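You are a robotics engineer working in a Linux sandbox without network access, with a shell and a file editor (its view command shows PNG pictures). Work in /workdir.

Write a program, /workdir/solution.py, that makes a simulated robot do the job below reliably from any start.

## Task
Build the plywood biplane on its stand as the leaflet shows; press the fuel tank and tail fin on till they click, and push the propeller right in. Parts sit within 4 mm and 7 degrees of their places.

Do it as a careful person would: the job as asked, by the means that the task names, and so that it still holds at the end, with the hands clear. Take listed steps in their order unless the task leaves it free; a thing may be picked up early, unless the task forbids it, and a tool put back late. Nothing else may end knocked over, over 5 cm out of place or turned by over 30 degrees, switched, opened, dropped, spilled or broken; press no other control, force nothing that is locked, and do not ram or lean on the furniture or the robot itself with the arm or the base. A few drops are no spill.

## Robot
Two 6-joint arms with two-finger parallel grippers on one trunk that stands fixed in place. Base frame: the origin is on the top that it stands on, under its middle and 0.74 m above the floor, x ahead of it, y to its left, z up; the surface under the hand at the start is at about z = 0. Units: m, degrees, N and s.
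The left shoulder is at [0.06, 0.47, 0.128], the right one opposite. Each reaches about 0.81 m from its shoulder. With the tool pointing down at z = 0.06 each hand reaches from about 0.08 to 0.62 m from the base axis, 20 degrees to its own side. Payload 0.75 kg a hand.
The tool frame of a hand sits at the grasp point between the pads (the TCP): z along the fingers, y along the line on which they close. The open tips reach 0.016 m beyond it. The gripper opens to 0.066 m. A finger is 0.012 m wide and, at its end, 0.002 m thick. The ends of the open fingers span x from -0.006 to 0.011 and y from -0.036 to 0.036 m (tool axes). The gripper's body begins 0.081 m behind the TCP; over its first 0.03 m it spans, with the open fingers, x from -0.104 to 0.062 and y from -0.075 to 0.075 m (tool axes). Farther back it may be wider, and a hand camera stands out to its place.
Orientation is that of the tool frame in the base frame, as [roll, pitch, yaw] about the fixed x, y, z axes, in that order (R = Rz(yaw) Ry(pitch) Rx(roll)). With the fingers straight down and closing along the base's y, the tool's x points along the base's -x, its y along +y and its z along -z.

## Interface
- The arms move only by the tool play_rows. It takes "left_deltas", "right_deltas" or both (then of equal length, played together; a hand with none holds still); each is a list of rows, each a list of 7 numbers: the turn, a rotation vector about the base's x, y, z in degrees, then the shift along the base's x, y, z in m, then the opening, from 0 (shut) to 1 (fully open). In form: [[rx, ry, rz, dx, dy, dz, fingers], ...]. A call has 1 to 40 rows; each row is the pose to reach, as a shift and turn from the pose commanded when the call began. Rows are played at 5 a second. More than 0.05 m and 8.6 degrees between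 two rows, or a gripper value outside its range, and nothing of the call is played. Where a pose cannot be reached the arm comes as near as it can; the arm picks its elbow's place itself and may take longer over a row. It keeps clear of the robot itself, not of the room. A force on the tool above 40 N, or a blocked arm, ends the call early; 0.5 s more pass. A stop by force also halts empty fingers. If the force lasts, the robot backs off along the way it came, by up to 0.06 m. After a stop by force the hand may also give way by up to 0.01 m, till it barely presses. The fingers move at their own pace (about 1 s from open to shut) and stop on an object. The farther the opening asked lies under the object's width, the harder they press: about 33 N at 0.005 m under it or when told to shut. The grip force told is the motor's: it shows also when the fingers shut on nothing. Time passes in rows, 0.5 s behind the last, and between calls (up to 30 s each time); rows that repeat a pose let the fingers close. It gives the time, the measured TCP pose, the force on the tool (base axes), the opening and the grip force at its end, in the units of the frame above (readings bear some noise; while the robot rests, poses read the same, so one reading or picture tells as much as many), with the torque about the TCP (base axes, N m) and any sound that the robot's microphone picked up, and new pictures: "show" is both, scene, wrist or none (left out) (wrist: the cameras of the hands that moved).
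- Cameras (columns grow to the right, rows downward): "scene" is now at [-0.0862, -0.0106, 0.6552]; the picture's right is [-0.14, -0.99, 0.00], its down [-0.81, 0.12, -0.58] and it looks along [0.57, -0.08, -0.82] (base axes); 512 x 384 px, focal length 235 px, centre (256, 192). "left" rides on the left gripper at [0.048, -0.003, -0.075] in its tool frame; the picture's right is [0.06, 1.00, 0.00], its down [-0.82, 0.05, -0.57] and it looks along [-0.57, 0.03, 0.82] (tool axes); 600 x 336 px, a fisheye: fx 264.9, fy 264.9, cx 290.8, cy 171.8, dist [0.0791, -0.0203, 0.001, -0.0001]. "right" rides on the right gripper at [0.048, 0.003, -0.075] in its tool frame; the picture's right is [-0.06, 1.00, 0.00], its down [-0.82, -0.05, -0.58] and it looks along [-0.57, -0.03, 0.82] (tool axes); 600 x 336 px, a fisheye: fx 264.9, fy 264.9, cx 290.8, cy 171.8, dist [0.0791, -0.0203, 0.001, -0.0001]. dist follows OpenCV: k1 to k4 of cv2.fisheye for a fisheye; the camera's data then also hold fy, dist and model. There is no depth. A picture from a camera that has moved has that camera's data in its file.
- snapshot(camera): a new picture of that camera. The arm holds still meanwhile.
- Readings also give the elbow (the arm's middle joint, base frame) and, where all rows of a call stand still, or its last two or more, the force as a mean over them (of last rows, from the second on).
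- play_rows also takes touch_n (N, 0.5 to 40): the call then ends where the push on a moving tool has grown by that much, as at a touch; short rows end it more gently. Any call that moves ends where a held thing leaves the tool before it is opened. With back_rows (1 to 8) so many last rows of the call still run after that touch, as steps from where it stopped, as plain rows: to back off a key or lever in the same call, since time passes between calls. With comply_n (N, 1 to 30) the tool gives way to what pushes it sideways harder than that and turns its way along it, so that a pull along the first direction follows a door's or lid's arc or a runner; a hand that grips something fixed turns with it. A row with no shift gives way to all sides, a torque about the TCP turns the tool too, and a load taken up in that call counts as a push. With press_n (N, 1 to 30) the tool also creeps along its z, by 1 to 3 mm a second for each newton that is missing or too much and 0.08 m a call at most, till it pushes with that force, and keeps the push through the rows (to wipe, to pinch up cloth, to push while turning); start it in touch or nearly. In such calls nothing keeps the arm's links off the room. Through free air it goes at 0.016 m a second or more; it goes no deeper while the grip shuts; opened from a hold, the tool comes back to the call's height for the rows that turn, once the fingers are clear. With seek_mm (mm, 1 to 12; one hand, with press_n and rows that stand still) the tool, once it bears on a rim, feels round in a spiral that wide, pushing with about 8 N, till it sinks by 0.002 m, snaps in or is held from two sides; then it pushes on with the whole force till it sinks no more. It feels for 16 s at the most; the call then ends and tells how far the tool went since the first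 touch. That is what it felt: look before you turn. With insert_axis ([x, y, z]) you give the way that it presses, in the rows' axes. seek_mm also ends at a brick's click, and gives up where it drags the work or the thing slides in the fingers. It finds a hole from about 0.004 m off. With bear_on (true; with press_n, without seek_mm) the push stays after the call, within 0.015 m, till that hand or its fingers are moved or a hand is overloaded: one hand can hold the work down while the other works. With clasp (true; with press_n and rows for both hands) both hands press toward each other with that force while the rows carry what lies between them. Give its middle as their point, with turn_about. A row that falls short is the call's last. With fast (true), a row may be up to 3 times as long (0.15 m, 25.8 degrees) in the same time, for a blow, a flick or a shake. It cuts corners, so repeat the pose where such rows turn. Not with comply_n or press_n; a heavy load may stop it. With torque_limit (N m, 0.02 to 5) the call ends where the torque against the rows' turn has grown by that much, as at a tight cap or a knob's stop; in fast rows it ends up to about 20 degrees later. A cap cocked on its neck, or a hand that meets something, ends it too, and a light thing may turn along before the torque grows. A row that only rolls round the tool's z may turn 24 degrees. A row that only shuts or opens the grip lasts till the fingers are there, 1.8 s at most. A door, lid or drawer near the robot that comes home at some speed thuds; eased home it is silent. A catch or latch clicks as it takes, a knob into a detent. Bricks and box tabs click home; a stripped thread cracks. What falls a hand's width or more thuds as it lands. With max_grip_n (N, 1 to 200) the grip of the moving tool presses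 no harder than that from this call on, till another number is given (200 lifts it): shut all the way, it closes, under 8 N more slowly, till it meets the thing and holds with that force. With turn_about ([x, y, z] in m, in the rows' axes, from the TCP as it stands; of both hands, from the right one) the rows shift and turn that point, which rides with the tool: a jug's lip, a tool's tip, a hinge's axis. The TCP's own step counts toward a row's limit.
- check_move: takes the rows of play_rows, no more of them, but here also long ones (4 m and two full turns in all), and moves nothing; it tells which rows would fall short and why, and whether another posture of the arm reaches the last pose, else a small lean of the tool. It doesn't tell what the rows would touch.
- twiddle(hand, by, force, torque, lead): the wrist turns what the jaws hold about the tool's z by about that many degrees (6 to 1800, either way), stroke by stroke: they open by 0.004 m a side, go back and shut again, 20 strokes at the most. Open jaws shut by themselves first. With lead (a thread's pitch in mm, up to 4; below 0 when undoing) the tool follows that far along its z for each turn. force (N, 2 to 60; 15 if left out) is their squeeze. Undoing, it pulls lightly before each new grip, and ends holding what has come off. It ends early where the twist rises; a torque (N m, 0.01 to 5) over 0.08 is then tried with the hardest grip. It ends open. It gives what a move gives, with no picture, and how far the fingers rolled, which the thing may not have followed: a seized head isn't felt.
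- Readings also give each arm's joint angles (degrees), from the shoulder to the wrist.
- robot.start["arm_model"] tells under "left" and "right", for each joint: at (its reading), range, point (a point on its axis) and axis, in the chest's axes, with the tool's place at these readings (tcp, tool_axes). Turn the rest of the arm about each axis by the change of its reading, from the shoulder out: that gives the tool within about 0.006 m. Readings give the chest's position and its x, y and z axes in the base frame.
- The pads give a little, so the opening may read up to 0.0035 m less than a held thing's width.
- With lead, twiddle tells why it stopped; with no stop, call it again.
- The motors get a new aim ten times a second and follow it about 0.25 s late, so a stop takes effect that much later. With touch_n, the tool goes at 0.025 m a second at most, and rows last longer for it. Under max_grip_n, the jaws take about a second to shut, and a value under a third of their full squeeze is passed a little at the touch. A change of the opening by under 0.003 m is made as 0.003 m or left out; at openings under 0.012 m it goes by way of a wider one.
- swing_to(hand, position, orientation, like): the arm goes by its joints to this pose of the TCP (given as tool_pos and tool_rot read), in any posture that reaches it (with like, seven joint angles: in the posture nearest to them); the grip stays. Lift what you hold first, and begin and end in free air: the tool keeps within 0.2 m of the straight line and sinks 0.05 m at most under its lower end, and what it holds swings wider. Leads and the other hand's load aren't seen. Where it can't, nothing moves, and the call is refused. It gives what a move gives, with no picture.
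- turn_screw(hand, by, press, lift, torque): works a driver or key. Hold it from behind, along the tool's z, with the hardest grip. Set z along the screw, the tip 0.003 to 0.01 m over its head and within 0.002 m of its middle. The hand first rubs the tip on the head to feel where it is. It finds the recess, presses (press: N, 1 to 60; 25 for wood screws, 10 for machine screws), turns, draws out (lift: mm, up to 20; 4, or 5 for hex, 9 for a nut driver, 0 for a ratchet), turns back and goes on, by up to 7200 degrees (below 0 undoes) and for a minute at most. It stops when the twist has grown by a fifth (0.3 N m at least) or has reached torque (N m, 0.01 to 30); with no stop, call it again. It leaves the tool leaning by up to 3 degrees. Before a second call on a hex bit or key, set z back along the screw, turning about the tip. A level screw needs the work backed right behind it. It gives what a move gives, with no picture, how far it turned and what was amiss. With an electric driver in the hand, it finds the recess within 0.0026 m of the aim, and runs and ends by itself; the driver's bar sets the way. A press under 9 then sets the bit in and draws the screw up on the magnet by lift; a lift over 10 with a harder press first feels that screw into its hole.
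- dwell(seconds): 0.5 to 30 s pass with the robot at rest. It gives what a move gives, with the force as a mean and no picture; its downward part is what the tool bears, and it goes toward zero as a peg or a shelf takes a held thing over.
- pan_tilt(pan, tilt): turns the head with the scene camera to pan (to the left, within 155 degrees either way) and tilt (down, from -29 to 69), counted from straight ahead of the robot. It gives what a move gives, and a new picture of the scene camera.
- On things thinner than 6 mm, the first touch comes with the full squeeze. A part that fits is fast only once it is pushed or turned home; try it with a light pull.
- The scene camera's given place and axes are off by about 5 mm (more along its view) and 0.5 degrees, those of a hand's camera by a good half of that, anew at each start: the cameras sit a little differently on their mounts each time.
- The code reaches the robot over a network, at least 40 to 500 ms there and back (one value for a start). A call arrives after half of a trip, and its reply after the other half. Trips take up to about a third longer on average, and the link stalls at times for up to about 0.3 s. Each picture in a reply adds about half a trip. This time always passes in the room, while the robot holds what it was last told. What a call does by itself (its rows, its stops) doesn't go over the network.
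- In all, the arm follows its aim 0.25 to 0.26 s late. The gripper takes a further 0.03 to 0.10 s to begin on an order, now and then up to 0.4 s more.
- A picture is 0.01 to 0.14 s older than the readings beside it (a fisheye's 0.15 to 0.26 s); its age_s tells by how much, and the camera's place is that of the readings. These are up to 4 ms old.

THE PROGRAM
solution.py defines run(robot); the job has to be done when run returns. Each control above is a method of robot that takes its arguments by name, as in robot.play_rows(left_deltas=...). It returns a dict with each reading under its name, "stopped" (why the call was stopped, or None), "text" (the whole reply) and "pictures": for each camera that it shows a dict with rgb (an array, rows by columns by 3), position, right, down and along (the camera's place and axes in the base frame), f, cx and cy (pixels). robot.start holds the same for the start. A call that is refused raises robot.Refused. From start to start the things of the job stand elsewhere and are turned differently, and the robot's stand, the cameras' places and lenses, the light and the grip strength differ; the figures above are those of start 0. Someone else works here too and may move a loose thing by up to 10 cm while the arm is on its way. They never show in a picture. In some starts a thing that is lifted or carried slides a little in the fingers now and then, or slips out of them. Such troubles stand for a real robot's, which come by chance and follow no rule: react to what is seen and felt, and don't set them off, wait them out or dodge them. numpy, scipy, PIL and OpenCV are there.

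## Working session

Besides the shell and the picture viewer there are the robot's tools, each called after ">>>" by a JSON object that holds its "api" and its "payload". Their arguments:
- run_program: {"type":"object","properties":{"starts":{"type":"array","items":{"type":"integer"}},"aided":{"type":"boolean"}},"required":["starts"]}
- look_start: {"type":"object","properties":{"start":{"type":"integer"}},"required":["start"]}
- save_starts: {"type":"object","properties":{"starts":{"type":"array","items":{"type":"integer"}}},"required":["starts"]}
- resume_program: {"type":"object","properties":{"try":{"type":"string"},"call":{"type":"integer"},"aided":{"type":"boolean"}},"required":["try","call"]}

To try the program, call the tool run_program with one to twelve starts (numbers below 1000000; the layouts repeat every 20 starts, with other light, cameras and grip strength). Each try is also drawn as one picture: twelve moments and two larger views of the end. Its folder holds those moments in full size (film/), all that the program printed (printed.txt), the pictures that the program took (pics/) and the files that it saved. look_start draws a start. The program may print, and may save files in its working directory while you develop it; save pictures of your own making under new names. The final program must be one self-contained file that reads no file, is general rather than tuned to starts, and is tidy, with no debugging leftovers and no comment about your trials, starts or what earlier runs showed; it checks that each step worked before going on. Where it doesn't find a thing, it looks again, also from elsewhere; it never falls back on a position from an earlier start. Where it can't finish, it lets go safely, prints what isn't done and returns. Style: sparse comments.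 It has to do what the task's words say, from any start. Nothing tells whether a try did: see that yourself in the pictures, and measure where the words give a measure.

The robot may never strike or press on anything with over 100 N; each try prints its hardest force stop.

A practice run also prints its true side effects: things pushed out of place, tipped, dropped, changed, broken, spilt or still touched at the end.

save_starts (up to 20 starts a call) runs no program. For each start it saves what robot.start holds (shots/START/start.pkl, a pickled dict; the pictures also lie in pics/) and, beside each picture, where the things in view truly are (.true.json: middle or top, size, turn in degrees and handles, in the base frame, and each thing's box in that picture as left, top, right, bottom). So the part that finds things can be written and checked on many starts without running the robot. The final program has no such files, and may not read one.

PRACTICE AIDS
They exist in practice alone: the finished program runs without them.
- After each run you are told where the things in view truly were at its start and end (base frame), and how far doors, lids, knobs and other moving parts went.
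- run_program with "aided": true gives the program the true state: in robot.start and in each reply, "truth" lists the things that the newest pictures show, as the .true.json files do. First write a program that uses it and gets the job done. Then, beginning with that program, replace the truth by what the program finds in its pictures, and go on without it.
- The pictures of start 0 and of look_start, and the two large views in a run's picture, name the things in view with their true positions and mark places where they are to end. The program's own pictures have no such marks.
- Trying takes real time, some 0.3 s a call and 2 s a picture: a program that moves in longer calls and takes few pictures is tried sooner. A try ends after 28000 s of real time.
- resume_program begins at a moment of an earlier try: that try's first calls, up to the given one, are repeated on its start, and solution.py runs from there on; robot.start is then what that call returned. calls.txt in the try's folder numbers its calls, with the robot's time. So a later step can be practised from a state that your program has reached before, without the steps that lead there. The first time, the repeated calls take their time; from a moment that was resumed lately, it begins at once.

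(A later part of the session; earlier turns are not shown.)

```bash
cd /workdir; cat src/f_rig.py; cat tmp/stub_297.py; cat tmp/dev_solution.py
```

```text
from e_arm import *
# ---------------------------------------------------------------- moving

WIDEST, FRONT = .066, .65
SAG = np.array([0, -.1, -.15, -.5, -.39, 0]) * DEG
STOPS = np.array([[-174, -103, 3, -174, -125, -174], [174, 69.5, 177, 174, 125.5, 174]]) * DEG
FRICTION = np.array([.3, .6, .5, .25, .25, .35]) * DEG
STIFFNESS = np.array([43, 170, 170, 40, 30, 11])
SIGNS = np.array(np.meshgrid(1, *[[1, -1]] * 5)).reshape(6, -1).T
PARKED = {side: np.array([yaw, -8, 97, 0, 91, yaw]) * DEG for side, yaw in (('left', -28), ('right', 28))}
POLE = Shape(Hull([(x - .4 * z * .3, y, z) for x, y in disc(52, 8, 0) for z in (0, 600)], 'grey'), step=30 * MM)
FOOT = Shape(Prism('z', 0, 22, [disc(108, 8, 0)], 'dark', 'dark', True), Prism('z', 0, 190, [disc(72, 8, 0)], 'dark', 'dark', True), step=30 * MM)
FEET = [(FOOT, pose(p=s * [1, 1, 0])) for s in SHOULDER.values()]
# The robot refuses to take a hand into this zone round either foot.
GUARD = Shape(Prism('z', 0, 108, [disc(116, 16, 0)], 'dark', 'dark', True), step=30 * MM)
FIXTURES, GUARDS = FEET + [(POLE, pose())], [(GUARD, T) for _, T in FEET]


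def limbs(side, q):
    """Centres of balls, 45 mm in radius, along the arm."""
    T, points, _ = chain(side, q)
    u, upper = np.linspace(0, 1, 7)[:, None], rz(q[0]) @ ry(q[1]) @ (UPPER_ARM * Z)
    return np.vstack([points[1] + upper * u[3:], points[2] + (points[3] - points[2]) * u, points[3] + T[:3, 2] * .05])


def reachable(q, slack=0.):
    return bool((q > LOWEST - slack).all() and (q < HIGHEST + slack).all())


class Route:
    """Finds joint angles from where an arm is to a goal that keep clear of everything."""

    OFF = [(0, 0), (.03, 0), (0, .04), (.07, 0), (.04, .06), (.12, 0), (.08, .1), (.19, 0)]

    def __init__(self, rig, arm, goal):
        self.rig, self.arm, self.start, self.goal = rig, arm, arm.q + arm.bias, goal
        self.obstacles, self.load = rig.world.bodies(arm, arm.held), arm.held and (arm.held.shape, arm.held.T)
        self.ends = [(fk(arm.side, q), self.room(q, .02)) for q in (self.start, goal)]
        self.trees = [[self.start]], [[goal]]

    def room(self, q, limit):
        return self.rig.room(self.arm, q, self.obstacles, limit, load=self.load, partner=self.rig.other(self.arm).q)

    def steps(self, nodes, fineness=1):
        path = []
        for a, b in zip(nodes, nodes[1:]):
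            d = between(fk(self.arm.side, a), fk(self.arm.side, b))
            n = int(fineness * max(norm(d[:3]) / .02, abs(b - a).max() / (4 * DEG))) + 1
            path += [a + (b - a) * (k + 1) / n for k in range(n)]
        return path

    def free(self, nodes, margin):
        """Whether a way keeps the margin, or near its ends about as much room as there is there."""
        for fineness in (1, 3):
            for q in np.random.default_rng(0).permutation(self.steps(nodes, fineness)):
                T = fk(self.arm.side, q)
                need = min(margin, *(g - 2 * MM + 6 * margin * max(norm(between(E, T) * [1, 1, 1, .1, .1, .1]) - .025, 0) for E, g in self.ends))
                if self.room(q, need + MM) < need:
                    return False
        return True

    def away(self, q, up, back):
        moved = ik(self.arm.side, shifted(fk(self.arm.side, q) @ pose(p=-back * Z), up * Z))
        return moved if reachable(moved) and abs(moved - q).max() < 50 * DEG else q - np.array([0, 2.2, -.7, 0, 0, 0]) * (up + back)

    def plain(self):
        """Ways that step up or back at both ends; where there is little room, those that don't come last."""
        def cost(pair):
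            return np.sum(pair) + sum(g < .01 and not any(step) for step, (_, g) in zip(pair, self.ends))

        vias = [(cost(pair), pair, []) for pair in itertools.product(self.OFF, self.OFF)]
        vias += [(cost((step, step)) + .5, (step, step), [PARKED[self.arm.side]]) for step in self.OFF]
        for _, (first, last), middle in sorted(vias, key=lambda via: via[0]):
            nodes = [self.away(self.start, *first), *middle, self.away(self.goal, *last)]
            if all(reachable(q, 8 * DEG) for q in nodes):
                yield [self.start, *nodes, self.goal]

    def explored(self, margin, rounds):
        """Grows a tree of free moves from each end till their nearest branches can be linked."""
        rng = self.rig.rng
        for k in range(rounds):
            tree = self.trees[k % 2]
            base = self.away(tree[rng.integers(len(tree))][-1], *rng.uniform(0, .06, 2) * rng.integers(2))
            q = np.clip(base + rng.normal(size=6) * [.3, .3, .4, .4, .4, .7] * rng.uniform(.1, 1), LOWEST, HIGHEST)
            branch = min(tree, key=lambda b: norm(b[-1] - q))
            if self.free([branch[-1], q], margin):
                tree.append(branch + [q])
                out, back = (min(t, key=lambda b: norm(b[-1] - q)) for t in self.trees)
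                if self.free([out[-1], back[-1]], margin):
                    nodes = out + back[::-1]
                    for i in range(len(nodes) - 3, 1, -1):
                        if self.free([nodes[i - 1], nodes[i + 1]], margin):
                            del nodes[i]
                    return nodes

    def path(self):
        """The way in steps: long ones where there is room to spare, else short ones with a halt at each corner."""
        for margin, rounds in ((.025, 100), (.012, 300), (.004, 1500)):
            nodes = next((way for way in self.plain() if self.free(way, margin)), None) or self.explored(margin, rounds)
            if nodes:
                path = self.steps(nodes if margin > .02 else np.repeat(nodes, 2, axis=0))
                return path[:3] + path[3:-4:1 + (margin > .02)] + path[3:][-4:] + path[-1:] * 2
        raise Trouble('no free way for the %s arm' % self.arm.side)


class Rig:
    def __init__(self, robot):
        self.robot, self.world, self.wall, self.clicks, self.boldness = robot, World(), .565, 0, 0
        self.rng = np.random.default_rng(0)
        self.arms = [Arm(self.world, side, robot.start) for side in ('left', 'right')]
        self.stated = Camera.stated(robot.start['pictures']['scene'])
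        self.head = Camera(self.world, 'head', self.stated, spread(5, .5))
        for arm in self.arms:
            arm.command, arm.adrift, arm.opening, arm.trim = arm.tool, True, WIDEST, np.array([0, -.24, -.06, 0, 0, 0]) * DEG

    def other(self, arm):
        return self.arms[arm is self.arms[0]]

    def call(self, control, **arguments):
        reply = getattr(self.robot, control)(**arguments)
        for arm in self.arms:
            if arm.side + '_tool_pos' in reply:
                arm.read(reply)
        heard = reply['text'].partition('heard')[2].partition('\n')[0]
        self.clicks += heard.count('snap') + heard.count('click') - heard.count('pop')
        return reply

    def snapshot(self, arm):
        return Picture(self.call('snapshot', camera=arm.side)['pictures'][arm.side], arm.camera)

    def look(self, arm, *focus):
        picture = self.snapshot(arm)
        self.world.observe(picture, focus)
        arm.looks += arm.seen
        return picture

    def calibrate(self, arm):
        """Finds how a camera sits on its hand: what changes in the picture as the fingers shut gives their outline."""
        self.anchor(arm)
        before = self.snapshot(arm).image
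        self.fingers(arm, .02)
        picture, centre = self.snapshot(arm), apply(arm.pose(), PAD)
        change = np.log((picture.image + 10) / (before + 10))
        moved = np.clip(norm(change - np.median(change, (0, 1)), axis=2) / .12 - .5, 0, 1)
        moved = cv2.erode(cv2.medianBlur(moved, 5), np.ones((3, 3)))[..., None]
        picture.image = np.float32(moved * COLOURS['dark'][0] + (1 - moved) * arm.camera.mat)
        G = self.world.relation(arm, arm.camera, centre)
        fit = Fit(picture, arm.bodies()[:2], [], centre, G @ self.world.cov @ G.T + spread(.03, .02))
        if fit.support > .55:
            self.world.constrain(G, fit.motion, np.linalg.inv(fit.information / 15 + np.linalg.inv(spread(30, 10))))
        self.fingers(arm, WIDEST)
        self.look(arm)

    def look_round(self, pan, tilt):
        data = self.call('pan_tilt', pan=pan, tilt=tilt)['pictures']['scene']
        self.head.T, self.stated = Camera.stated(data) @ inv(self.stated) @ self.head.T, Camera.stated(data)
        self.head.loosen(spread(1.5, .2))
        picture = Picture(data, self.head)
        self.world.observe(picture)
        return picture

    def aim(self, arm, q, lead=0):
        """The pose to command so that the arm truly comes to rest at the joint angles q."""
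        load = gravity_torques(arm.side, q)
        return fk(arm.side, np.clip(q - arm.error[:6] - arm.error[6:12] * load - arm.error[12:] + SAG * load + arm.trim + lead, *STOPS))

    def anchor(self, arm):
        """The arm's command; if that isn't known exactly, it gets one where it stands."""
        if arm.adrift:
            T = self.aim(arm, arm.q + arm.bias)
            with contextlib.suppress(self.robot.Refused):
                reply = self.call('swing_to', hand=arm.side, position=T[:3, 3].tolist(), like=arm.joints,
                                  orientation=Rotation.from_matrix(T[:3, :3]).as_euler('xyz', degrees=True).tolist())
                arm.command, arm.adrift = arm.tool if reply['stopped'] else T, bool(reply['stopped'])
        return arm.command

    def play(self, arm, poses):
        rows = []
        for A, B in zip([self.anchor(arm), *poses], poses):
            d = between(A, B)
            n = int(max(norm(d[:3]) / .048, norm(d[3:]) / (8.3 * DEG))) + 1
            rows += [nudged(A, d * (k + 1) / n) for k in range(n)]
        for k in range(0, len(rows), 40):
            steps = np.array([between(arm.command, T) for T in rows[k:k + 40]])
            deltas = np.c_[steps[:, 3:] / DEG, steps[:, :3], [arm.opening / WIDEST] * len(steps)].tolist()
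            reply = self.call('play_rows', **{arm.side + '_deltas': deltas}, show='none')
            arm.command = rows[k + len(steps) - 1]
            if reply['stopped'] or any('out of reach' in key for key in reply):
                arm.command, arm.adrift = arm.tool, True
                raise Trouble('a move ended early: %s' % (reply['stopped'] or 'out of reach'))

    def fingers(self, arm, opening):
        arm.opening = min(opening, WIDEST)
        for _ in range(3 * (abs(arm.width - arm.opening) > 1.5 * MM)):
            width = arm.width
            self.play(arm, [self.anchor(arm)] * 3)
            if abs(arm.width - arm.opening) < 1.5 * MM or abs(arm.width - width) < .3 * MM:
                break

    def follow(self, arm, poses, point=PAD, pushes=None, tail=6):
        """Leads the tool through true poses, with a point of it pushing with the given forces.

        Moving joints are led by their friction, and the others are shaken by as much so that they don't stick.
        """
        last, rows, n = arm.q + arm.bias, [], len(poses) + tail
        for k in range(n):
            i = min(k, len(poses) - 1)
            q = ik(arm.side, poses[i])
            T, points, axes = chain(arm.side, q)
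            J = np.cross(axes, apply(T, point) - points)
            if k == 0:
                signs = SIGNS[norm((SIGNS * FRICTION) @ J, axis=1).argmin()]
            moving, last = np.clip((q - last) / (.5 * FRICTION), -1, 1), q
            shake = 1.2 * signs * (-1) ** (k // 2) * min(1, (n - 1 - k) / max(tail / 2, 1))
            strain = 0 if pushes is None else J @ pushes[i] / STIFFNESS
            rows.append(self.aim(arm, q, strain + FRICTION * (.7 * moving + (1 - abs(moving)) * shake)))
        self.play(arm, rows)

    def glide(self, arm, T, speed=.025, tail=2):
        start, d = arm.pose(), between(arm.pose(), T)
        n = int(max(norm(d[:3]), norm(d[3:]) * .1) / speed * 5) + 1
        self.follow(arm, [nudged(start, d * (k + 1) / n) for k in range(n)], tail=tail)

    def settle(self, arm, T, tolerance, point=PAD, tries=3):
        """Comes to rest with a point of the tool within the tolerance, if it can."""
        for _ in range(tries):
            self.glide(arm, T, tail=10)
            arm.trim = np.clip(arm.trim + .2 * (ik(arm.side, T) - arm.q - arm.bias), -.6 * DEG, .6 * DEG)
            if norm(apply(arm.pose(), point) - apply(T, point)) < tolerance:
                break

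    def room(self, arm, q, obstacles, limit, width=None, load=None, partner=None):
        """The least gap, up to the limit, between an arm with its load and all else."""
        T, balls, width = fk(arm.side, q), limbs(arm.side, q), arm.width if width is None else width
        own = hand(T, width) + ([(load[0], T @ load[1])] if load else [])
        corners = np.vstack([apply(B, s.corners) for s, B in own])
        far = np.maximum(corners.max(0), balls.max(0) + .045)
        limit = min(limit, corners[:, 2].min(), balls[:, 2].min() - .045, 4 * (self.wall - far[1]), FRONT - far[0])
        if partner is not None:
            its = limbs(self.other(arm).side, partner)
            limit = min(limit, norm(balls[:, None] - its, axis=2).min() - .09, norm(corners[:, None] - its, axis=2).min() - .045)
        for shape, B in obstacles:
            if shape.hi[2] > .1 or shape is PALM:
                limit = min(limit, shape.nearest(apply(inv(B), balls), limit + .045) - .045)
        if min(norm(corners - B[:3, 3] - .05 * Z, axis=1).min() for _, B in GUARDS) < .2:
            limit = gap(hand(self.aim(arm, q), width), GUARDS, limit - self.boldness) + self.boldness
        return gap(own, obstacles + FIXTURES, limit)

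    def travel(self, arm, T):
        self.play(arm, [self.aim(arm, q) for q in Route(self, arm, ik(arm.side, T)).path()])

    def park(self, arm):
        if abs(arm.q + arm.bias - PARKED[arm.side]).max() > 6 * DEG:
            self.travel(arm, fk(arm.side, PARKED[arm.side]))
import sys; sys.path[:0]=['/workdir/tmp']
from devjob import *
def step(j):
    for a in j.rig.arms: a.adrift=False
    j.fuselage.clicks=j.rig.clicks; j.persist(j.fit,j.fuselage)
def run(robot):
    job,_=resumed(robot,'049_start297',2,126,step)
    for a in job.rig.arms: a.adrift=True; a.command=a.tool
    say('resumed',job.fuselage.found,job.fuselage.parent,job.fuselage.pose().round(3))
    if robot is None: return
    main(job)
if __name__=='__main__': run(None)
import sys; sys.path[:0]=['/workdir/tmp']
from devjob import *
def run(robot):
    main(begin(robot))
```

```bash
cd /workdir; cat src/g_plan.py; cat src/c_parts.py
```

```text
from f_rig import *
# ---------------------------------------------------------------- grips

class Part:
    """Where a part goes on the stand, on what, and how; and where it can be gripped.

    Its mouth is the middle of the joint's leading face, of the given size; it slides on by its depth.
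    A site is (axis along which the fingers close, width, middle, cost of fitting the part with that grip).
    Its spot is (point, axes along which the fingertips may be open, opening) for pressing it down.
    """

    def __init__(self, place, on, depth, mouth, size, male, spot, sites, alike=(pose(),), axes=np.eye(3)):
        self.place, self.depth, self.size = pose(p=np.array(place) * MM), depth * MM, np.array(size) * MM
        self.mouth, self.on, self.male, self.sites, self.alike = pose(axes, np.array(mouth) * MM), on, male, sites, alike
        self.out, self.spot = axes[:, 2], spot


def wing_sites(chord):
    return ([(Y, chord, (x, 0, z), abs(x) / 20 + abs(z - 3) / 4) for x in (0, -25, 25, -55, 55) for z in (.7, 3, 5.3)]
            + [(Z, 6, (15, y * (chord / 2 - 7), 3), 12) for y in (-1, 1)])


def likes(height=None, ends=True):
    """The turns that leave a part looking the same: end for end, and upside down."""
    return [A @ B for A in (pose(), pose(rz(np.pi)))[:1 + ends] for B in [pose()] + ([pose(ry(np.pi), height * MM * Z)] if height else [])]


PARTS = {
    'undercarriage': Part((0, -26, 8), 'stand', 12, (0, 0, 0), (24, 6), True, ((0, 0, 71), (X, Y), 0),
                          [(X, 6, (0, 0, 60), 0), (Y, 20, (0, 0, 60), .5), (X, 30, (0, 0, 49), .3), (Y, 36, (0, 0, 49), .3),
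                           (Y, 6, (0, 0, 20), 1), (Y, 6, (23, 0, 30), 2), (Y, 6, (-23, 0, 30), 2)], likes()),
    'lower wing': Part((0, -26, 60), 'undercarriage', 19, (0, 0, 0), (6, 19), False, ((0, 0, 6), (X,), 18), wing_sites(42), likes(6)),
    'fuselage': Part((0, 2.9, 66), 'undercarriage', 13, (0, -28.9, 0), (6, 19), False, ((0, 9, 25.7), (X, Y), 0),
                     [(X, 18.5, (0, y, z), abs(y + 25) / 25) for y, z in ((-62, 22), (-29, 24), (-10, 22), (10, 17), (35, 20))]
                     + [(X, 6, (0, -28.9, 46), .7), (Y, 20, (0, -28.9, 60), 6), (Z, 34.7, (0, -60, 17.3), 12)]),
    'strut': Part((78, -26, 60), 'lower wing', 6, (0, 0, 0), (6, 25), True, ((0, 0, 64), (Y,), 0),
                  [(X, 6, (0, 0, 54), .5), (Y, 36, (0, 0, 52), .3), (X, 6, (0, 0, 32), 0), (Y, 36, (0, 0, 12), .3), (X, 6, (0, 0, 10), 3)], likes(64)),
    'upper wing': Part((0, -26, 118), 'fuselage', 18, (0, 0, 0), (6, 19), False, ((0, 0, 6), (X,), 22), wing_sites(48), likes(6)),
    'tank': Part((0, -26, 124), 'fuselage', 12, (0, 0, 0), (6, 19), False, ((0, 0, 12.8), (Y,), 26),
                 [(X, 20, (0, y, z), abs(y) / 9) for y in (0, -9, 9) for z in (4.3, 8.5)] + [(Y, 36, (0, 0, z), .3) for z in (4.3, 8.5)]
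                 + [(Z, 12.8, (0, y, 6.4), 9) for y in (-12, 12)], likes(12.8)),
    'tailplane': Part((0, 71, 91.7), 'fuselage', 18, (0, 0, 0), (6, 15), False, ((0, 0, 6), (X,), 16),
                      [(Y, 34, (0, 0, z), 0) for z in (.7, 5.3)] + [(Z, 6, (x, 9, 3), 3) for x in (-28, 28)], likes(6, False)),
    'fin': Part((0, 72.2, 97.7), 'fuselage', 12, (0, -1.2, 0), (6, 15), False, ((0, -1.2, 12.9), (X,), 7.5),
                [(X, 6, (0, 2, 21.5), 0), (Y, 28, (0, -1.2, 8.5), .3), (X, 16, (0, -1.2, 8.5), .3), (X, 6, (0, 7, 33), 1)]),
    'propeller': Part((0, -75, 76), 'fuselage', 22, (0, 17, 10), (5, 5), True, ((0, -8.5, 17), (X,), 54),
                      [(Y, 6, (x, -8.5, 10), abs(x) / 12 - 1.5) for x in (-19, 19, -32, 32)] + [(Z, 16, (x, -8.5, 10), 1) for x in (-22, 22)]
                      + [(Z, 15, (0, -12.5, 10), 1)], likes(20, False), rx(np.pi / 2)),
}
SNAPPING = 'tank', 'fin'


class Grip:
    """A pose of the tool in a part's frame."""

    def __init__(self, T, width, cost, margin=16 * MM, askew=0):
        self.T, self.width, self.cost, self.askew = T, width, cost, askew
        self.opening = min(width + margin, WIDEST)


def backed(T, distance):
    return T @ pose(p=-distance * Z)


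def grounded(name, start, grip, height):
    """The tool's pose for a grip on a loose part; fingertips that come near its underside are set at this height over it."""
    T = start @ grip.T
    low = min(apply(B, s.corners)[:, 2].min() for s, B in hand(T, grip.opening)[:2]) - apply(start, SHAPES[name].corners)[:, 2].min()
    return shifted(T, (height - low) * Z * (abs(low) < 3.5 * MM))


@functools.cache
def grips(name, tight=False):
    """The grips on a part. Those for tight places open less, and may be askew."""
    found, body = [], [(SHAPES[name], pose())]
    for (axis, width, middle, cost), angle, sign in itertools.product(PARTS[name].sites, range(-165, 181, 15), (1, -1)):
        approach = turn(axis * angle * DEG) @ (X if axis[2] else -Z)
        frame = pose(np.c_[np.cross(sign * axis, approach), sign * axis, approach], np.array(middle) * MM)
        if gap(hand(frame @ pose(p=-PAD), (width + 5) * MM), body, 2 * MM) >= 1.5 * MM:
            for askew in (0, -8, 8) if tight else (0,):
                grip = Grip(frame @ pose(rx(askew * DEG)) @ pose(p=-PAD), width * MM, cost, (8 if tight else 16) * MM, abs(askew))
                if gap(hand(grip.T, grip.opening)[:2] + hand(backed(grip.T, 12 * MM), grip.opening)[:2], body, 2 * MM) >= 1.5 * MM:
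                    found.append(grip)
    return found


def awkwardness(q):
    a = q / DEG
    return (max(55 - a[2], 0) / 25) ** 2 + (max(a[2] - 140, 0) / 20) ** 2 + (a[3] / 130) ** 2 + (max(35 - a[4], a[4] - 105, 0) / 18) ** 2 + (a[5] / 160) ** 4


def strain(arm, poses):
    """How awkward these poses are, one after the other; infinite if the arm can't take them."""
    qs = np.array([ik(arm.side, T) for T in poses])
    if not reachable(qs) or np.ptp(qs, axis=0).max() > 60 * DEG:
        return np.inf
    return max(awkwardness(q) for q in qs)


def tilted(part, corner, amount):
    """The part's pose, in its own frame, with one corner of the joint leading."""
    angles = np.where(part.size < 10 * MM, 10, 6) * corner * amount * DEG * (.7 if part is PARTS['upper wing'] else 1)
    pivot = part.mouth @ pose(p=np.r_[corner * part.size / 2, 0])
    return pivot @ pose(turn([-angles[1], angles[0], 0])) @ inv(pivot)


CORNERS = np.array([(1, 1), (-1, -1), (1, -1), (-1, 1)])


class Planner:
    """Chooses arms and grips that take a part from where it is to its place."""

    def __init__(self, rig, thing, goal, obstacles=None):
        self.rig, self.thing, self.start, self.goal, self.part = rig, thing, thing.pose(), goal, PARTS[thing.name]
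        self.obstacles = obstacles or rig.world.bodies(thing, *rig.arms)
        self.slack = 2.5 * MM * (thing.parent in rig.arms and not obstacles)
        if thing.parent is None:
            # A loose part that seems sunk into what it lies on is taken to lie on top.
            above = min(apply(self.start, thing.shape.corners), key=lambda corner: corner[2]) + 4 * MM * Z
            self.start = shifted(self.start, max(4 * MM - cast(self.obstacles, above, -Z[None])[0][0], 0) * Z)

    def cramp(self, arm, poses, width, least):
        room = .008
        for T in poses:
            room = self.rig.room(arm, ik(arm.side, T), self.obstacles, room, width)
            if room < least - self.slack:
                return np.inf
        return (1 - room / .008) ** 2 * 2

    def picking(self, arm, grip):
        T = self.start @ grip.T
        cost = np.inf if T[2, 2] > .05 else strain(arm, [T, backed(T, .05), shifted(T, .04 * Z)]) * .6 + (1 + T[2, 2]) * 1.5
        if cost == np.inf:
            return cost
        if self.thing.parent in (None, *self.rig.arms):
            T = grounded(self.thing.name, self.start, grip, 2 * MM)
        return cost + self.cramp(arm, [T, backed(T, .02), backed(T, .05)], grip.opening, 1.2 * MM)

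    def blinded(self, arm, grip, poses):
        """The cost of something coming close to the camera, or between it and the part."""
        eyes = np.array([apply(T, arm.camera.T[:3, 3]) for T in poses])
        cost = 7 * (1 - min(shape.nearest(apply(inv(B), eyes), .04) for shape, B in self.obstacles) / .04)
        for eye, T in zip(eyes, poses) if cost else ():
            rays = apply(T @ inv(grip.T), self.thing.shape.skin[::7]) - eye
            cost += 8 * (cast(self.obstacles, eye - 4 * MM * Z, rays / norm(rays, axis=1)[:, None])[0] < .05).mean()
        return cost

    def surroundings(self):
        points = np.vstack([apply(B, shape.skin) for shape, B in self.obstacles])
        points = points[norm(points - apply(self.goal @ self.part.mouth, self.part.depth * Z), axis=1) < .035]
        return points[::len(points) // 40 + 1]

    def hidden(self, arm, T, width):
        """The share of what lies round the joint that is behind the fingers or outside the picture."""
        view = T @ arm.camera.T
        far = norm(self.surroundings - view[:3, 3], axis=1)
        rays = (self.surroundings - view[:3, 3]) / far[:, None]
        outside = (abs(rays @ view[:3, :2]) > [.82, .55]).any(1)
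        return (outside | (cast(hand(T, width)[:2], view[:3, 3], rays, False)[0] < far)).sum() / max(len(far), 1)

    def corners(self, arm, grip, goal):
        entry = goal @ pose(p=self.part.out * self.part.depth)
        found = []
        for corner in CORNERS:
            T = entry @ tilted(self.part, corner, 1) @ grip.T
            # Feeling upward for the hole in the nose would lift the model out of its joints.
            cost = strain(arm, [T, goal @ grip.T, shifted(T, goal[:3, :3] @ self.part.out * .02)]) + 3 * (self.part.mouth[2, :2] @ corner > .5)
            if cost < np.inf:
                found.append((cost + self.cramp(arm, [T], grip.width, 2 * MM) + self.blinded(arm, grip, [T, goal @ grip.T]), corner))
        return sorted((f for f in found if f[0] < np.inf), key=lambda f: f[0])

    def seating(self, arm, grip, alike):
        """The cost of fitting the part with this grip, turned as one of its likes."""
        T = self.goal @ alike @ grip.T
        if T[2, 2] > .05 or strain(arm, [T, backed(T, .04)]) == np.inf:
            return np.inf
        hovering = shifted(T, self.goal[:3, :3] @ self.part.out * (self.part.depth + 4 * MM))
        cost = grip.cost + (1 + T[2, 2]) * 3 + 10 * max(self.hidden(arm, hovering, grip.width) - .3, 0)
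        cost += self.cramp(arm, [T], grip.width + 5 * MM, .5 * MM)
        cost += cost < np.inf and self.cramp(arm, [backed(T, .015), backed(T, .04)], grip.width + 10 * MM, 2 * MM)
        corners = self.corners(arm, Grip(alike @ grip.T, grip.width, 0), self.goal) if cost < np.inf else []
        return cost + corners[0][0] + .2 * (4 - len(corners)) if corners else np.inf

    def best_seating(self, arm, grip):
        # A part is kept the way up that it came; the tank clicks no other way.
        flip = np.inf if self.thing.name in SNAPPING else 20 * self.thing.sided
        return min(((self.seating(arm, grip, alike) + (flip if alike[2, 2] < 0 else 0), alike) for alike in self.part.alike), key=lambda s: s[0])

    @staticmethod
    def apart(first, second):
        """Whether two hands can hold the part together, and come and go."""
        a, b = first.T, second.T
        if a[:3, 2] @ b[:3, 2] > .5:
            return False
        holding = hand(a, first.width), hand(b, second.width)
        moving = [hand(g.T, g.width + .012) + hand(backed(g.T, .02), g.width + .012) for g in (first, second)]
        return all(gap(x, y, .006) >= .005 for x, y in ((moving[0], holding[1]), (moving[1], holding[0])))

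    def meeting(self, giver, first, second):
        """A pose of the part at which one hand can pass it to the other."""
        taker, rng = self.rig.other(giver), self.rig.rng
        across = unit(first.T[:3, 2] - second.T[:3, 2]) * (1 if giver.side == 'right' else -1)
        base = turn(unit(np.cross(across, Y)) * np.arccos(np.clip(across @ Y, -1, 1)))
        middle, options = (first.T[:3, 3] + second.T[:3, 3]) / 2, []
        for _ in range(500):
            R = turn(rng.normal(size=3) * .35) @ ry(rng.uniform(-np.pi, np.pi)) @ base
            spot = rng.uniform([.12, -.25, .07], [.42, .25, .26])
            H = pose(R, spot - R @ middle)
            cost = strain(giver, [H @ first.T, backed(H @ first.T, .04)])
            cost += cost < np.inf and strain(taker, [H @ second.T, backed(H @ second.T, .05)])
            if cost < np.inf:
                options.append((cost * .5 + spot[2] * 6 + 1.5 * np.exp(-(norm(spot[:2] - self.goal[:2, 3]) / .13) ** 2), H))
        for cost, H in sorted(options, key=lambda o: o[0])[:60]:
            qs = [ik(giver.side, H @ first.T), ik(taker.side, H @ second.T)]
            if all(self.rig.room(arm, ik(arm.side, T), self.obstacles, .021, WIDEST, load, q) > .02 for arm, T, load, q in (
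                    (giver, H @ first.T, (self.thing.shape, inv(first.T)), None), (giver, backed(H @ first.T, .05), None, qs[1]),
                    (taker, H @ second.T, None, None), (taker, backed(H @ second.T, .05), None, qs[0]))):
                return cost, H
        return np.inf, None

    def picks(self, tight, avoid=(), among=None):
        """The ways to pick the part up as (cost, arm, grip), the best first."""
        self.rig.boldness = 6 * MM * tight
        found = [(self.picking(arm, grip) + grip.askew / 8 + avoid.count((arm, grip)), arm, grip)
                 for arm in self.rig.arms if arm.held in (None, self.thing) for grip in among or grips(self.thing.name, tight)]
        return sorted((f for f in found if f[0] < np.inf), key=lambda f: f[0])

    def pinches(self):
        """Some rough grips, wherever the fingers can span the part, as (arm, grip)."""
        skin, centre, found = apply(self.start, self.thing.shape.skin), self.thing.centre(), []
        for point, yaw in itertools.product([centre, *(.2 * centre + .8 * skin[::len(skin) // 24])], np.arange(0, 360, 15) * DEG):
            local = (skin - point) @ rz(yaw)
            halves = [local[abs(local[:, 0] - x) < 4 * MM] for x in (-4 * MM, 4 * MM)]
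            if all(map(len, halves)):
                lows, highs = np.array([h.min(0) for h in halves]), np.array([h.max(0) for h in halves])
                span, skew = highs[:, 1].max() - lows[:, 1].min(), np.ptp(lows[:, 1]) + np.ptp(highs[:, 1])
                middle = point + rz(yaw) @ [0, lows[:, 1].min() + span / 2, lows[:, 2].min() + 7 * MM]
                for arm, lean in itertools.product(self.rig.arms, range(-60, 61, 20)) if span < .057 else ():
                    T = pose(rz(yaw) @ DOWN @ ry(lean * DEG), middle) @ pose(p=-PAD)
                    cost = norm(middle - centre) / .01 + span / .02 + skew / .002 + abs(lean) / 30 + strain(arm, [T])
                    found.append((cost, arm, Grip(inv(self.start) @ T, span, 20, 9 * MM, 12)))
        return list(itertools.islice(((arm, grip) for _, arm, grip in sorted(found, key=lambda f: f[0]) if self.picking(arm, grip) < np.inf
                                      and gap(hand(grip.T, grip.opening), [(self.thing.shape, pose())], MM) >= MM), 12))

    def ends(self):
        found = [(self.best_seating(arm, grip)[0], arm, grip) for arm in self.rig.arms for grip in grips(self.thing.name)]
        return [f for f in found if f[0] < np.inf]

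    def plan(self, starts):
        """The least cost from one of the starts on, and a list of (arm, grip, where that grip is taken)."""
        plans = [(cost + self.best_seating(arm, grip)[0], [(arm, grip, None)]) for cost, arm, grip in starts]
        best = min(plans, key=lambda p: p[0], default=(np.inf, None))
        if best[0] > 7 and starts:
            pairs = sorted(((a[0] + b[0] + 3, a, b) for a in starts for b in self.ends if a[1] is not b[1]), key=lambda p: p[0])
            tried = 0
            for cost, (_, giver, first), (_, taker, second) in pairs[:1500]:
                if cost + 1.5 > best[0] or tried > 25:
                    break
                if self.apart(first, second):
                    tried += 1
                    extra, H = self.meeting(giver, first, second)
                    if cost + extra < best[0]:
                        best = cost + extra, [(giver, first, None), (taker, second, H)]
        return best if best[0] < np.inf else (np.inf, None)
from b_geo import *
# ---------------------------------------------------------------- the kit (mm; x along the span, y to the tail, z up)

def rect(w, h, x=0, y=0):
    return [(x - w / 2, y - h / 2), (x + w / 2, y - h / 2), (x + w / 2, y + h / 2), (x - w / 2, y + h / 2)]


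def rounded(w, h, r, y=0, steps=3):
    return [(sx * (w / 2 - r) + r * np.cos(a), y + sy * (h / 2 - r) + r * np.sin(a))
            for k, (sx, sy) in enumerate([(1, 1), (-1, 1), (-1, -1), (1, -1)]) for a in (k + np.arange(steps + 1) / steps) * np.pi / 2]


def disc(r, steps, y):
    return [(r * np.cos(a), y + r * np.sin(a)) for a in np.arange(steps) * 2 * np.pi / steps]


def mirrored(half):
    return half + [(-x, y) for x, y in half[::-1] if x]


def tab(a, b, top):
    return [(a, top - 1.25), (a + 1.25, top), (b - 1.25, top), (b, top - 1.25)]


def block(x, y, z, material='dark'):
    return Hull([(a, b, c) for a in x for b in y for c in z], material)


def wing(span, chord, corner, colour):
    slots = [rect(SLOT, 20), rect(SLOT, 26, 78), rect(SLOT, 26, -78)]
    return Shape(Prism('z', 0, 6, [rounded(span, chord, corner), *slots], colour))


def leaflet(margin):
    front = -96 - margin / 4
    return Shape(Prism('x', -210 - margin, 210 + margin, [[(front, 0), (96, 0), (70, 265), (front + 156, 265)]], 'white', 'white'), step=15 * MM)


def finger(sign):
    blade = [(x, sign * y, z) for x, y, z in [(-.9, 0, 16), (8.9, 0, 16), (8.9, 2, 16), (-.9, 2, 16),
                                              (-19.6, 5.2, -37), (20.8, 5.2, -37), (20.8, 20.4, -37), (-19.6, 20.4, -37)]]
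    knuckle = [(x, sign * y, z) for x, z in [(-19, -37), (22, -37), (29, -43), (30, -52), (25, -60), (22, -82), (-22, -82), (-26, -58)] for y in (5.5, 24)]
    shape = Shape(Hull(blade, 'dark', quiet=False), Hull(knuckle, 'dark'))
    shape.crease[:] = False
    return shape


SLOT = 6.3
BLADE = [(0, 0), (5, 1.35), (8.3, 4), (22, 2), (38, 5), (42, 10), (38, 15), (22, 18), (8.3, 16), (5, 18.65), (0, 20)]
SHAPES = {
    'stand': Shape(Prism('z', 1.8, 20, [rounded(124, 184, 14), rect(24.2, SLOT, 0, -26)], 'green'),
                   Prism('x', -6, 6, [[(60, 20), (82, 20), (77, 82), (65, 82)]], 'green')),
    'wing board': Shape(Prism('z', 0, 16, [rounded(260, 200, 6)], 'grey'),
                        *[block((x - 4, x + 4), y, (16, 25), 'ply')
                          for xs, y in (((-55, 55), (48, 88)), ((-55, 55), (-23, 13)), ((-92, -52), (-89, -63))) for x in xs]),
    'fuselage board': Shape(Prism('z', 0, 16, [rounded(250, 190, 6), rect(24, 6, -66, -48), rect(6, 26, 16.5, -46), rect(6, 26, 54.5, -46)], 'grey'),
                            Prism('x', 76, 90, [[(-40, 16), (-20, 16), (-20, 50), (-26, 50), (-26, 40), (-34, 40), (-34, 50), (-40, 50)]], 'ply', quiet=True),
                            block((93, 105), (-36, -24), (16, 33), 'ply'), block((-54, -34), (49, 55), (16, 29), 'ply'),
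                            block((45, 61), (44, 60), (16, 33), 'ply')),
    'leaflet': leaflet(16),
    'undercarriage': Shape(
        Prism('y', -3, 3, [mirrored([(12, 0), (12, 12), (17, 12), (17, 23), (38, 23), (38, 33), (13.4, 46)]), [(-15.4, 31), (15.4, 31), (0, 40.3)]], 'ply'),
        Prism('z', 46, 52, [rounded(30, 36, 3.2, steps=2)], 'ply'),
        Prism('x', -3, 3, [[(-10, 52), *tab(-10, 10, 71), (10, 52)]], 'ply'),
        *[Prism('x', x, x + 6, [disc(15, 20, 28)], 'dark', 'dark') for x in (38, -44)],
        *[Prism('x', x, x + 2, [disc(5, 8, 28)], 'red', quiet=True) for x in (44, -46)]),
    'lower wing': wing(204, 42, 17, 'yellow'),
    'upper wing': wing(240, 48, 20.5, 'red'),
    'fuselage': Shape(
        Prism('x', -9.25, 9.25, [[(-83.5, 28.7), (-72.8, 34.7), (-2.9, 34.7), (1.1, 25.7), (17.1, 25.7), (21.1, 32.7), (49.2, 25.7), (83.2, 25.7),
                                  (83.2, 16), (58, 16), (1.5, 0), (-61.5, 0), (-74.8, 2), (-83.5, 9.8)]], 'red'),
        Prism('x', -3, 3, [[(-50.5, 34.7), (-45, 51.9), (-38.9, 51.9), *tab(-38.9, -18.9, 70), (-18.9, 51.9), (-12.8, 51.9), (-7.2, 34.7)]], 'ply'),
        Prism('x', -3, 3, [[(60.1, 25.7), *tab(60.1, 76.1, 43.7), (76.1, 25.7)]], 'ply')),
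    'strut': Shape(Prism('x', -3, 3, [mirrored([(11.8, 0), (13, 1.2), (13, 6), (18, 6), (18, 16.5), (6, 32), (18, 47.5), (18, 58), (13, 58), (13, 62.8), (11.8, 64)]),
                                      [(-10, 51.8), (10, 51.8), (0, 37)], [(-10, 12.2), (10, 12.2), (0, 27)]], 'ply')),
    'tailplane': Shape(Prism('z', 0, 6, [mirrored([(9.2, -17), (40, -1), (44, 7), (40, 17)]), rect(SLOT, 16)], 'yellow')),
    'tank': Shape(Prism('z', 0, 12.8, [rounded(20, 36, 6.5), rect(SLOT, 20)], 'blue', 'blue')),
    'fin': Shape(Prism('z', 0, 12.9, [rounded(16, 28, 3, -1.2, 2), rect(SLOT, 16, 0, -1.2)], 'white', 'white'),
                 Prism('x', -3, 3, [[(-13.9, 12.9), (1.9, 41), (10.9, 42.8), (15.8, 35.8), (12.7, 12.9)]], 'white', 'white')),
    'propeller': Shape(Prism('y', -11.5, -5.5, [mirrored(BLADE)], 'edge'), Prism('y', -5.5, 17, [disc(2.8, 12, 10)], 'brass', 'brass'),
                       Hull([(x, y, z) for r, y in ((8, -11.5), (7, -14), (3, -17.5)) for x, z in disc(r, 10, 10)], 'red')),
}
FINGERS, PAD = (finger(1), finger(-1)), np.array([4, 0, 12]) * MM
PALM = Shape(block((-26, 26), (-76, 76), (-112, -81)), block((-30, 30), (-30, 30), (-200, -112)),
             block((-105, -26), (-26, 26), (-135, -72)), block((26, 63), (-14, 14), (-95, -76)), step=8 * MM)
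```

```bash
cd /workdir; ls runs/054_start322 | head -40; W=170 bash tmp/ll.sh 054_start322 255 330 | head -90; grep -n "def release" -A22 src/h_find.py; grep -n "def search_at" -A32 src/h_find.py; grep -n "def search\b" -A30 src/h_find.py;  grep -n "def locate" -A22 src/h_find.py
```

```text
calls.pkl
calls.txt
film
film.png
log.txt
ov
pics
printed.txt
solution.py
state_0.pkl
state_1.pkl
state_2.pkl
state_3.pkl
state_4.pkl
state_5.pkl
256 look stand:0.66/22 *upper:0.68/336
256 plan upper wing 0.0 [('left', 48, [0.0, 0.0, 3.0], [0.0, 0.0, -1.0])]
259 look *stand:0.95/71 *upper:0.69/201
261 look *stand:0.94/49 *upper:0.69/219
265 574 took upper wing w 46.7 [0.1 0. 0.8 -0.1 -0.1 0.2]
267 look *stand:0.88/56 *upper:0.85/229
267 plan upper wing 0.0 [('left', 48, [0.0, -0.0, 3.0], [-0.0, 0.0, -1.0])]
268 580 !! play_rows stopped in row 7 (left hand): the held thing left the tool; the commanded pose is now the measured one
268 580 TROUBLE a move ended early: stopped in row 7 (left hand): the held thing left the tool; the commanded pose is now the measured one
268 580 > recover upper wing
269 582 > search upper wing
272 588 look stand:0.87/41 fusel:0.97/70 lower:0.94/29 fusel:0.86/75
272 588 leaflet True [526. 92.]
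275 look
275 identify upper wing True [414. 355. 4.] [-0. -0.01 1.] z [-0. 0. 1.]
277 look stand:0.96/60 fusel:0.92/13 lower:0.80/56 fusel:0.82/37 *upper:0.82/204
277 > drag upper wing
277 > drag upper wing
277 TROUBLE no way to pick the upper wing up
277 > recover upper wing
280 look stand:0.90/64 lower:0.83/45 fusel:0.83/22 *upper:0.80/136
280 > drag upper wing
280 > drag upper wing
280 TROUBLE no way to pick the upper wing up
280 > recover upper wing
283 look stand:0.94/64 lower:0.81/45 fusel:0.77/22 *upper:0.84/164
283 > drag upper wing
283 > drag upper wing
283 > drag upper wing
283 TROUBLE no way to pick the upper wing up
283 > recover upper wing
286 look stand:0.92/65 lower:0.84/44 fusel:0.76/22 *upper:0.84/166
286 > drag upper wing
286 > drag upper wing
286 TROUBLE no way to pick the upper wing up
286 > recover upper wing
289 look stand:0.92/65 lower:0.86/44 fusel:0.78/22 *upper:0.84/164
289 > drag upper wing
289 > drag upper wing
289 TROUBLE no way to pick the upper wing up
289 > recover upper wing
292 look stand:0.93/66 lower:0.84/44 fusel:0.74/22 *upper:0.84/165
292 > drag upper wing
292 > drag upper wing
292 TROUBLE no way to pick the upper wing up
292 > recover upper wing
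295 look stand:0.94/66 lower:0.84/44 fusel:0.76/22 *upper:0.84/164
295 > drag upper wing
295 > drag upper wing
295 > drag upper wing
295 TROUBLE no way to pick the upper wing up
295 > recover upper wing
298 look stand:0.91/64 lower:0.83/44 fusel:0.79/22 *upper:0.84/164
298 > drag upper wing
298 > drag upper wing
298 TROUBLE no way to pick the upper wing up
298 > recover upper wing
301 look stand:0.91/66 lower:0.78/44 fusel:0.79/22 *upper:0.84/161
301 > drag upper wing
301 > drag upper wing
301 TROUBLE no way to pick the upper wing up
301 TROUBLE giving up on the upper wing
301 Traceback (most recent call last):
302 719 END 5 un[0.2 0. 0.3] lo[0.2 -0.2 0.1] fu[-0.1 -0.5 0.2] st[0.3 -0.9 -0.2] st[0.2 0.3 0.1]
302 719 cpu 142.066563699 4.278015774000083
374:    def search_at(self, thing, point, visited):
375-        try:
376-            arm = self.go_and_see(np.array([point + .01 * Z]), .21, visited)
377-            return self.recognise(thing, self.rig.look(arm), visited)
378-        except Trouble:
379-            thing.found = False
380-            return False
358:    def search(self, thing):
359-        """Finds a part: where the head sees something of its colour, or else by going over the table."""
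360-        last, visited = thing.centre() if thing.T[:3, 3].any() else self.furniture['wing board'].centre(), []
361-        thing.found = False
362-        for pan, tilt in HEAD_POSES[:2]:
363-            self.clear_view()
364-            picture = self.rig.look_round(pan, tilt)
365-            self.find_furniture(picture)
366-            for point, _ in Search(picture, self.world).blobs(thing.shape)[:3]:
367-                if self.search_at(thing, point, visited):
368-                    return
369-        for point in sorted(np.array(list(itertools.product((.12, .27, .42), np.arange(-.52, .5, .165), [0]))), key=lambda p: norm(p - last)):
370-            if self.search_at(thing, point, visited):
371-                return
372-        raise Trouble('the %s is not to be found' % thing.name)
373-
374-    def search_at(self, thing, point, visited):
375-        try:
376-            arm = self.go_and_see(np.array([point + .01 * Z]), .21, visited)
377-            return self.recognise(thing, self.rig.look(arm), visited)
378-        except Trouble:
379-            thing.found = False
380-            return False
348:    def locate(self, thing):
349-        """Looks for a part where it was, then there again if what it lay on has been moved, then all over."""
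350-        for _ in range(thing.found * (1 + (thing.parent is not None))):
351-            self.inspect(thing)
352-            if thing.seen:
353-                return
354-            if thing.parent is not None:
355-                self.look_over()
356-        self.search(thing)
357-
358-    def search(self, thing):
359-        """Finds a part: where the head sees something of its colour, or else by going over the table."""
360-        last, visited = thing.centre() if thing.T[:3, 3].any() else self.furniture['wing board'].centre(), []
361-        thing.found = False
362-        for pan, tilt in HEAD_POSES[:2]:
363-            self.clear_view()
364-            picture = self.rig.look_round(pan, tilt)
365-            self.find_furniture(picture)
366-            for point, _ in Search(picture, self.world).blobs(thing.shape)[:3]:
367-                if self.search_at(thing, point, visited):
368-                    return
369-        for point in sorted(np.array(list(itertools.product((.12, .27, .42), np.arange(-.52, .5, .165), [0]))), key=lambda p: norm(p - last)):
370-            if self.search_at(thing, point, visited):
```

```bash
cd /workdir; cat tmp/devjob.py; cat tmp/stub_319.py
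```

```text
import sys,os,traceback,time,pickle; sys.path[:0]=['/workdir/src','/workdir/tmp']
from dev import *
import i_job
from i_job import *
from rec import *
LOG=open('log.txt','w',buffering=1); os.makedirs('ov',exist_ok=True)
ST={'n0':0,'rec':None,'cpu':0}
def say(*a):
    r=ST['rec']; print('%d'%(ST['n0']+r.n),'%.0f'%getattr(r,'last',r.start).get('t',0),*a,file=LOG)
def wrap(cls,name,after=None,before=None):
    f=getattr(cls,name)
    def g(*a,**k):
        if before: before(*a,**k)
        r=f(*a,**k)
        if after: after(r,*a,**k)
        return r
    setattr(cls,name,g)
def overlay(pic,rig,focus):
    t=time.process_time(); n=ST['n0']+ST['rec'].n
    im=draw(pic,rig.world,1.5,things=[t for t in rig.world.things if t.fit is not None or t in focus])
    cv2.putText(im,str(n),(200,20),0,.6,(0,255,255),2); cv2.imwrite('ov/%d.jpg'%n,im); ST['cpu']+=time.process_time()-t
    say('  look',' '.join('%s%s:%.2f/%d'%('*'*(t in focus),t.name[:5],t.fit.support,t.fit.count) for t in rig.world.things if t.fit is not None and (t.fit.count or t in focus)))
wrap(Rig,'look',lambda r,rig,arm,*focus:overlay(r,rig,focus))
wrap(Rig,'look_round',lambda r,rig,*a:overlay(r,rig,()))
def called(r,rig,control,**k):
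    e=extra(r) if control!='snapshot' else ''
    if r.get('stopped') or 'heard' in e or 'reach' in e or 'click' in e: say('  !!',control,e[:300])
wrap(Rig,'call',called)
wrap(Finder,'identify',lambda r,s,t,*a,**k:say(' identify',t.name,r,(t.centre()*1e3).round(0),t.pose()[2,:3].round(2),'z',t.pose()[:3,2].round(1)))
wrap(Finder,'find_leaflet',lambda r,s,p:say(' leaflet',s.leaflet.found,(s.leaflet.T[:2,3]*1e3).round()))
wrap(Planner,'plan',lambda r,s,*a:say(' plan',s.thing.name,'%.1f'%r[0],'bold'*(s.rig.boldness>0),[(a.side,round(g.width*1e3),(apply(g.T,PAD)*1e3).round().tolist(),g.T[:3,2].round(1).tolist()) for a,g,_ in r[1] or []]))
wrap(Job,'take',lambda r,s,arm,t,g:say(' took',t.name,'w %.1f'%(arm.width*1e3),(between(g.T,inv(t.T))*[1e3,1e3,1e3,57,57,57]).round(1)))
def fl(r,s,*a):
    M=inv(s.job.goal(s.thing)@tilted(s.part,s.corner,s.stage[3]))@s.thing.pose()
    say('   stage',s.stage.round(1),'read',s.read.round(1),'seen',r.round(1),'rot',(rotvec(M[:3,:3])/DEG).round(1),'S',(s.job.stand.pose()[:2,3]*1e3).round(1))
wrap(Fitting,'look',fl,lambda s,*a:setattr(s,'read',s.place()))
def err(job,t): 
    M=inv(job.stand.pose()@t.place)@t.pose(); return np.r_[(apply(M,t.shape.mid)-t.shape.mid)*1e3,rotvec(M[:3,:3])/DEG].round(1)
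def save(job,tag):
    rob=job.rig.robot; job.rig.robot=None; n=ST['n0']+ST['rec'].n
    pickle.dump((n,job),open('state_%s.pkl'%tag,'wb')); job.rig.robot=rob; say('saved',tag,'call',ST['rec'].n)
def begin(robot,state=None):
    ST['rec']=robot=Rec(robot)
    if state is None: return Job(robot)
    ST['n0'],job=pickle.load(open('/workdir/runs/'+state,'rb')); job.rig.robot=robot
    for t in job.world.things: t.shape=SHAPES.get(t.name)
    if 'leaflet' in job.furniture: job.leaflet=job.furniture.pop('leaflet')
    job.rig.__dict__.setdefault('rng',np.random.default_rng(0)); job.rig.__dict__.setdefault('clicks',0); job.rig.__dict__.setdefault('boldness',0); job.__dict__.setdefault('tried',[])
    for t in job.parts: t.__dict__.setdefault('clicks',0); t.__dict__.setdefault('stuck',False); t.__dict__.setdefault('sided',True)
    _,job.lower_wing,job.fuselage,*job.struts,job.upper_wing,job.tank,_,job.fin,job.propeller=job.parts; job.attempt=0
    job.propeller.place=PARTS['propeller'].place.copy(); job.rig.wall=max(job.rig.wall,.565)
    for a in job.rig.arms:
        a.adrift=True; a.command=a.tool; a.joints=list(robot.start[a.side+'_joint angles'])
    for t in job.done:
        if t.parent is not job.bearer(t): t.attach(job.bearer(t))
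    return job
def auto(robot,*states):
    def far(s):
        job=pickle.load(open('/workdir/runs/'+s,'rb'))[1]; return sum(norm(a.tool[:3,3]-robot.start[a.side+'_tool_pos']) for a in job.rig.arms)
    return begin(robot,min(states,key=far))
def resumed(robot,run,k,n,step=None):
    """State k of a run, replayed up to its call n; then the real robot takes over."""
    R=Replay(run); job=begin(R,'%s/state_%s.pkl'%(run,k)); R.n=ST['n0']; R.C=R.C[:n+1]; F={}
    wrap(Fitting,'__init__',lambda r,s,*a:F.update(f=s))
    cmd={}
    wrap(Rig,'play',lambda r,rig,arm,*a,**k:cmd.update({arm:arm.command}))
    try: (step or (lambda j:j.fit(j.parts[k])))(job)
    except End: pass
    ST['n0']=n; ST['rec']=job.rig.robot=Rec(robot); return job,F.get('f')
def side_view(rig,b,point,azs,dists=(.16,.19,.22),elevs=(10,20,30)):
    obst=rig.world.bodies(b); C=[]
    for az,roll,up,elev,dist in itertools.product(azs,(0,180),(-15,0,15),elevs,dists):
        d=rz(az*DEG)@ry(elev*DEG)@X; d2=rz(az*DEG)@ry((elev+up)*DEG)@X; right=unit(np.cross(d2,Z)); R=np.c_[right,np.cross(d2,right),d2]@rz(roll*DEG)
        Tt=pose(R,point-d*dist)@inv(b.camera.T); q=ik(b.side,Tt)
        if reachable(q) and rig.room(b,q,obst,.03,partner=rig.other(b).q)>.014: C.append((.2*abs(q[3])+.2*abs(q[5])+abs(up)*.01+elev*.03+dist*20,(az,elev,dist),Tt))
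    c=min(C,key=lambda c:c[0]); rig.travel(b,c[2]); return c[1]
def tru(job,names=('lower wing','fuselage','wing strut','upper wing')):
    T=ST['rec'].truth or []
    return ' '.join('%s z%s t%d'%(t['name'][:3],[round(z*1e3) for z in t['foot_top_z']],t['tilt']) for n in names for t in T if t['name']==n)
def errs(job,P): return ' '.join('%s%s'%(p.name[:2],err(job,p)[[0,2,4,5]]) for p in P)
def named(cls,name):
    wrap(cls,name,before=lambda s,*a,**k:say(' >',name,*[getattr(x,'name',x) for x in a]))
for n in('recover','put_down','press','search','look_over','move_aside','drag','reseat'): named(Job,n)
wrap(Job,'centre',before=lambda s,t,a:say(' > centre',t.name,len(a)))
wrap(Fitting,'withdraw',lambda r,s:say(' > withdraw',s.thing.name,'' if r else 'STUCK'))
wrap(Job,'audit',lambda r,s,t:say(' audit' if t in s.done else ' > AUDIT FAILED',t.name,err(s,t)))
wrap(Finder,'inspect',lambda r,s,t,*a,**k:t is s.stand and len(s.done)==10 and say('  offsets',' '.join('%s%s'%(p.name[:2],(s.offset(p)*1e3).round(1)) for p in s.done[4:])))
wrap(Job,'misfit',lambda r,s,t:ST.update(mis=r))
wrap(Finder,'inspect',lambda r,s,t,*a,**k:t.name in PARTS and t.parent is s.bearer(t) and say('   misfit',t.name,(np.array(s.misfit(t))*[1e3,1e3,57,57]).round(1)))
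_T=Trouble.__init__
def _ti(s,*a): Exception.__init__(s,*a); ST['rec'] and say(' TROUBLE',*a)
Trouble.__init__=_ti
wrap(Job,'fit',lambda r,s,t:(say('DONE',t.name,err(s,t),'clicks',s.rig.clicks),save(s,len(s.done))))
def stop(r,s,t):
    if ST['last']<10 and len(s.done)>=ST['last']: raise End
wrap(Job,'fit',stop); ST['last']=10
def main(job,first=0,last=10):
    i_job.print=lambda *a:isinstance(a[0],Trouble) or say(' TROUBLE other',traceback.format_exc()[-700:])
    try:
        if not job.done and not ST['n0']: job.persist(lambda _:job.survey(),job.parts[0],3); ST['S0']=job.stand.pose(); save(job,0)
        ST["last"]=last; job.build()
    except End: pass
    except Exception: say(traceback.format_exc()); print(traceback.format_exc()[-200:])
    job.wind_up()
    say('END',len(job.done),' '.join('%s%s'%(p.name[:2],err(job,p)[:3]) for p in job.done))
    say('cpu',time.process_time(),ST['cpu']); print('done',len(job.done))
def _sw(s):
    t,j=s.offset(s.fuselage,np.array([(0,68,20),(0,-29,0)])*MM); return 'tail %.1f lift %.1f'%(t[0]*1e3,j[2]*1e3)
wrap(Job,'askew',lambda r,s:r and say(' > askew',_sw(s)))
wrap(Job,'true_up',before=lambda s,t:len(s.done)<10 and say(' > true_up',len(s.done)))
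wrap(Fitting,'look',lambda r,s,*a,**k:len(s.job.done)>6 and say('      sway',_sw(s.job)))
import sys; sys.path[:0]=['/workdir/tmp']
from devjob import *
def step(j):
    for a in j.rig.arms: a.adrift=False
    j.fin.clicks=j.rig.clicks; j.persist(j.fit,j.fin)
def run(robot):
    A,D=Job.askew,Fitting.drift; Job.askew=lambda s:False; Fitting.drift=lambda s:0
    job,_=resumed(robot,'051_start319',8,509,step)
    Job.askew,Fitting.drift=A,D
    for a in job.rig.arms: a.adrift=True; a.command=a.tool
    say('resumed',job.fin.parent.name,job.askew())
    first=[1]
    def act(t):
        if first: first.pop(); raise Trouble('the fin does not go on')
        job.fit(t)
    job.persist(act,job.fin)
    main(job)
```

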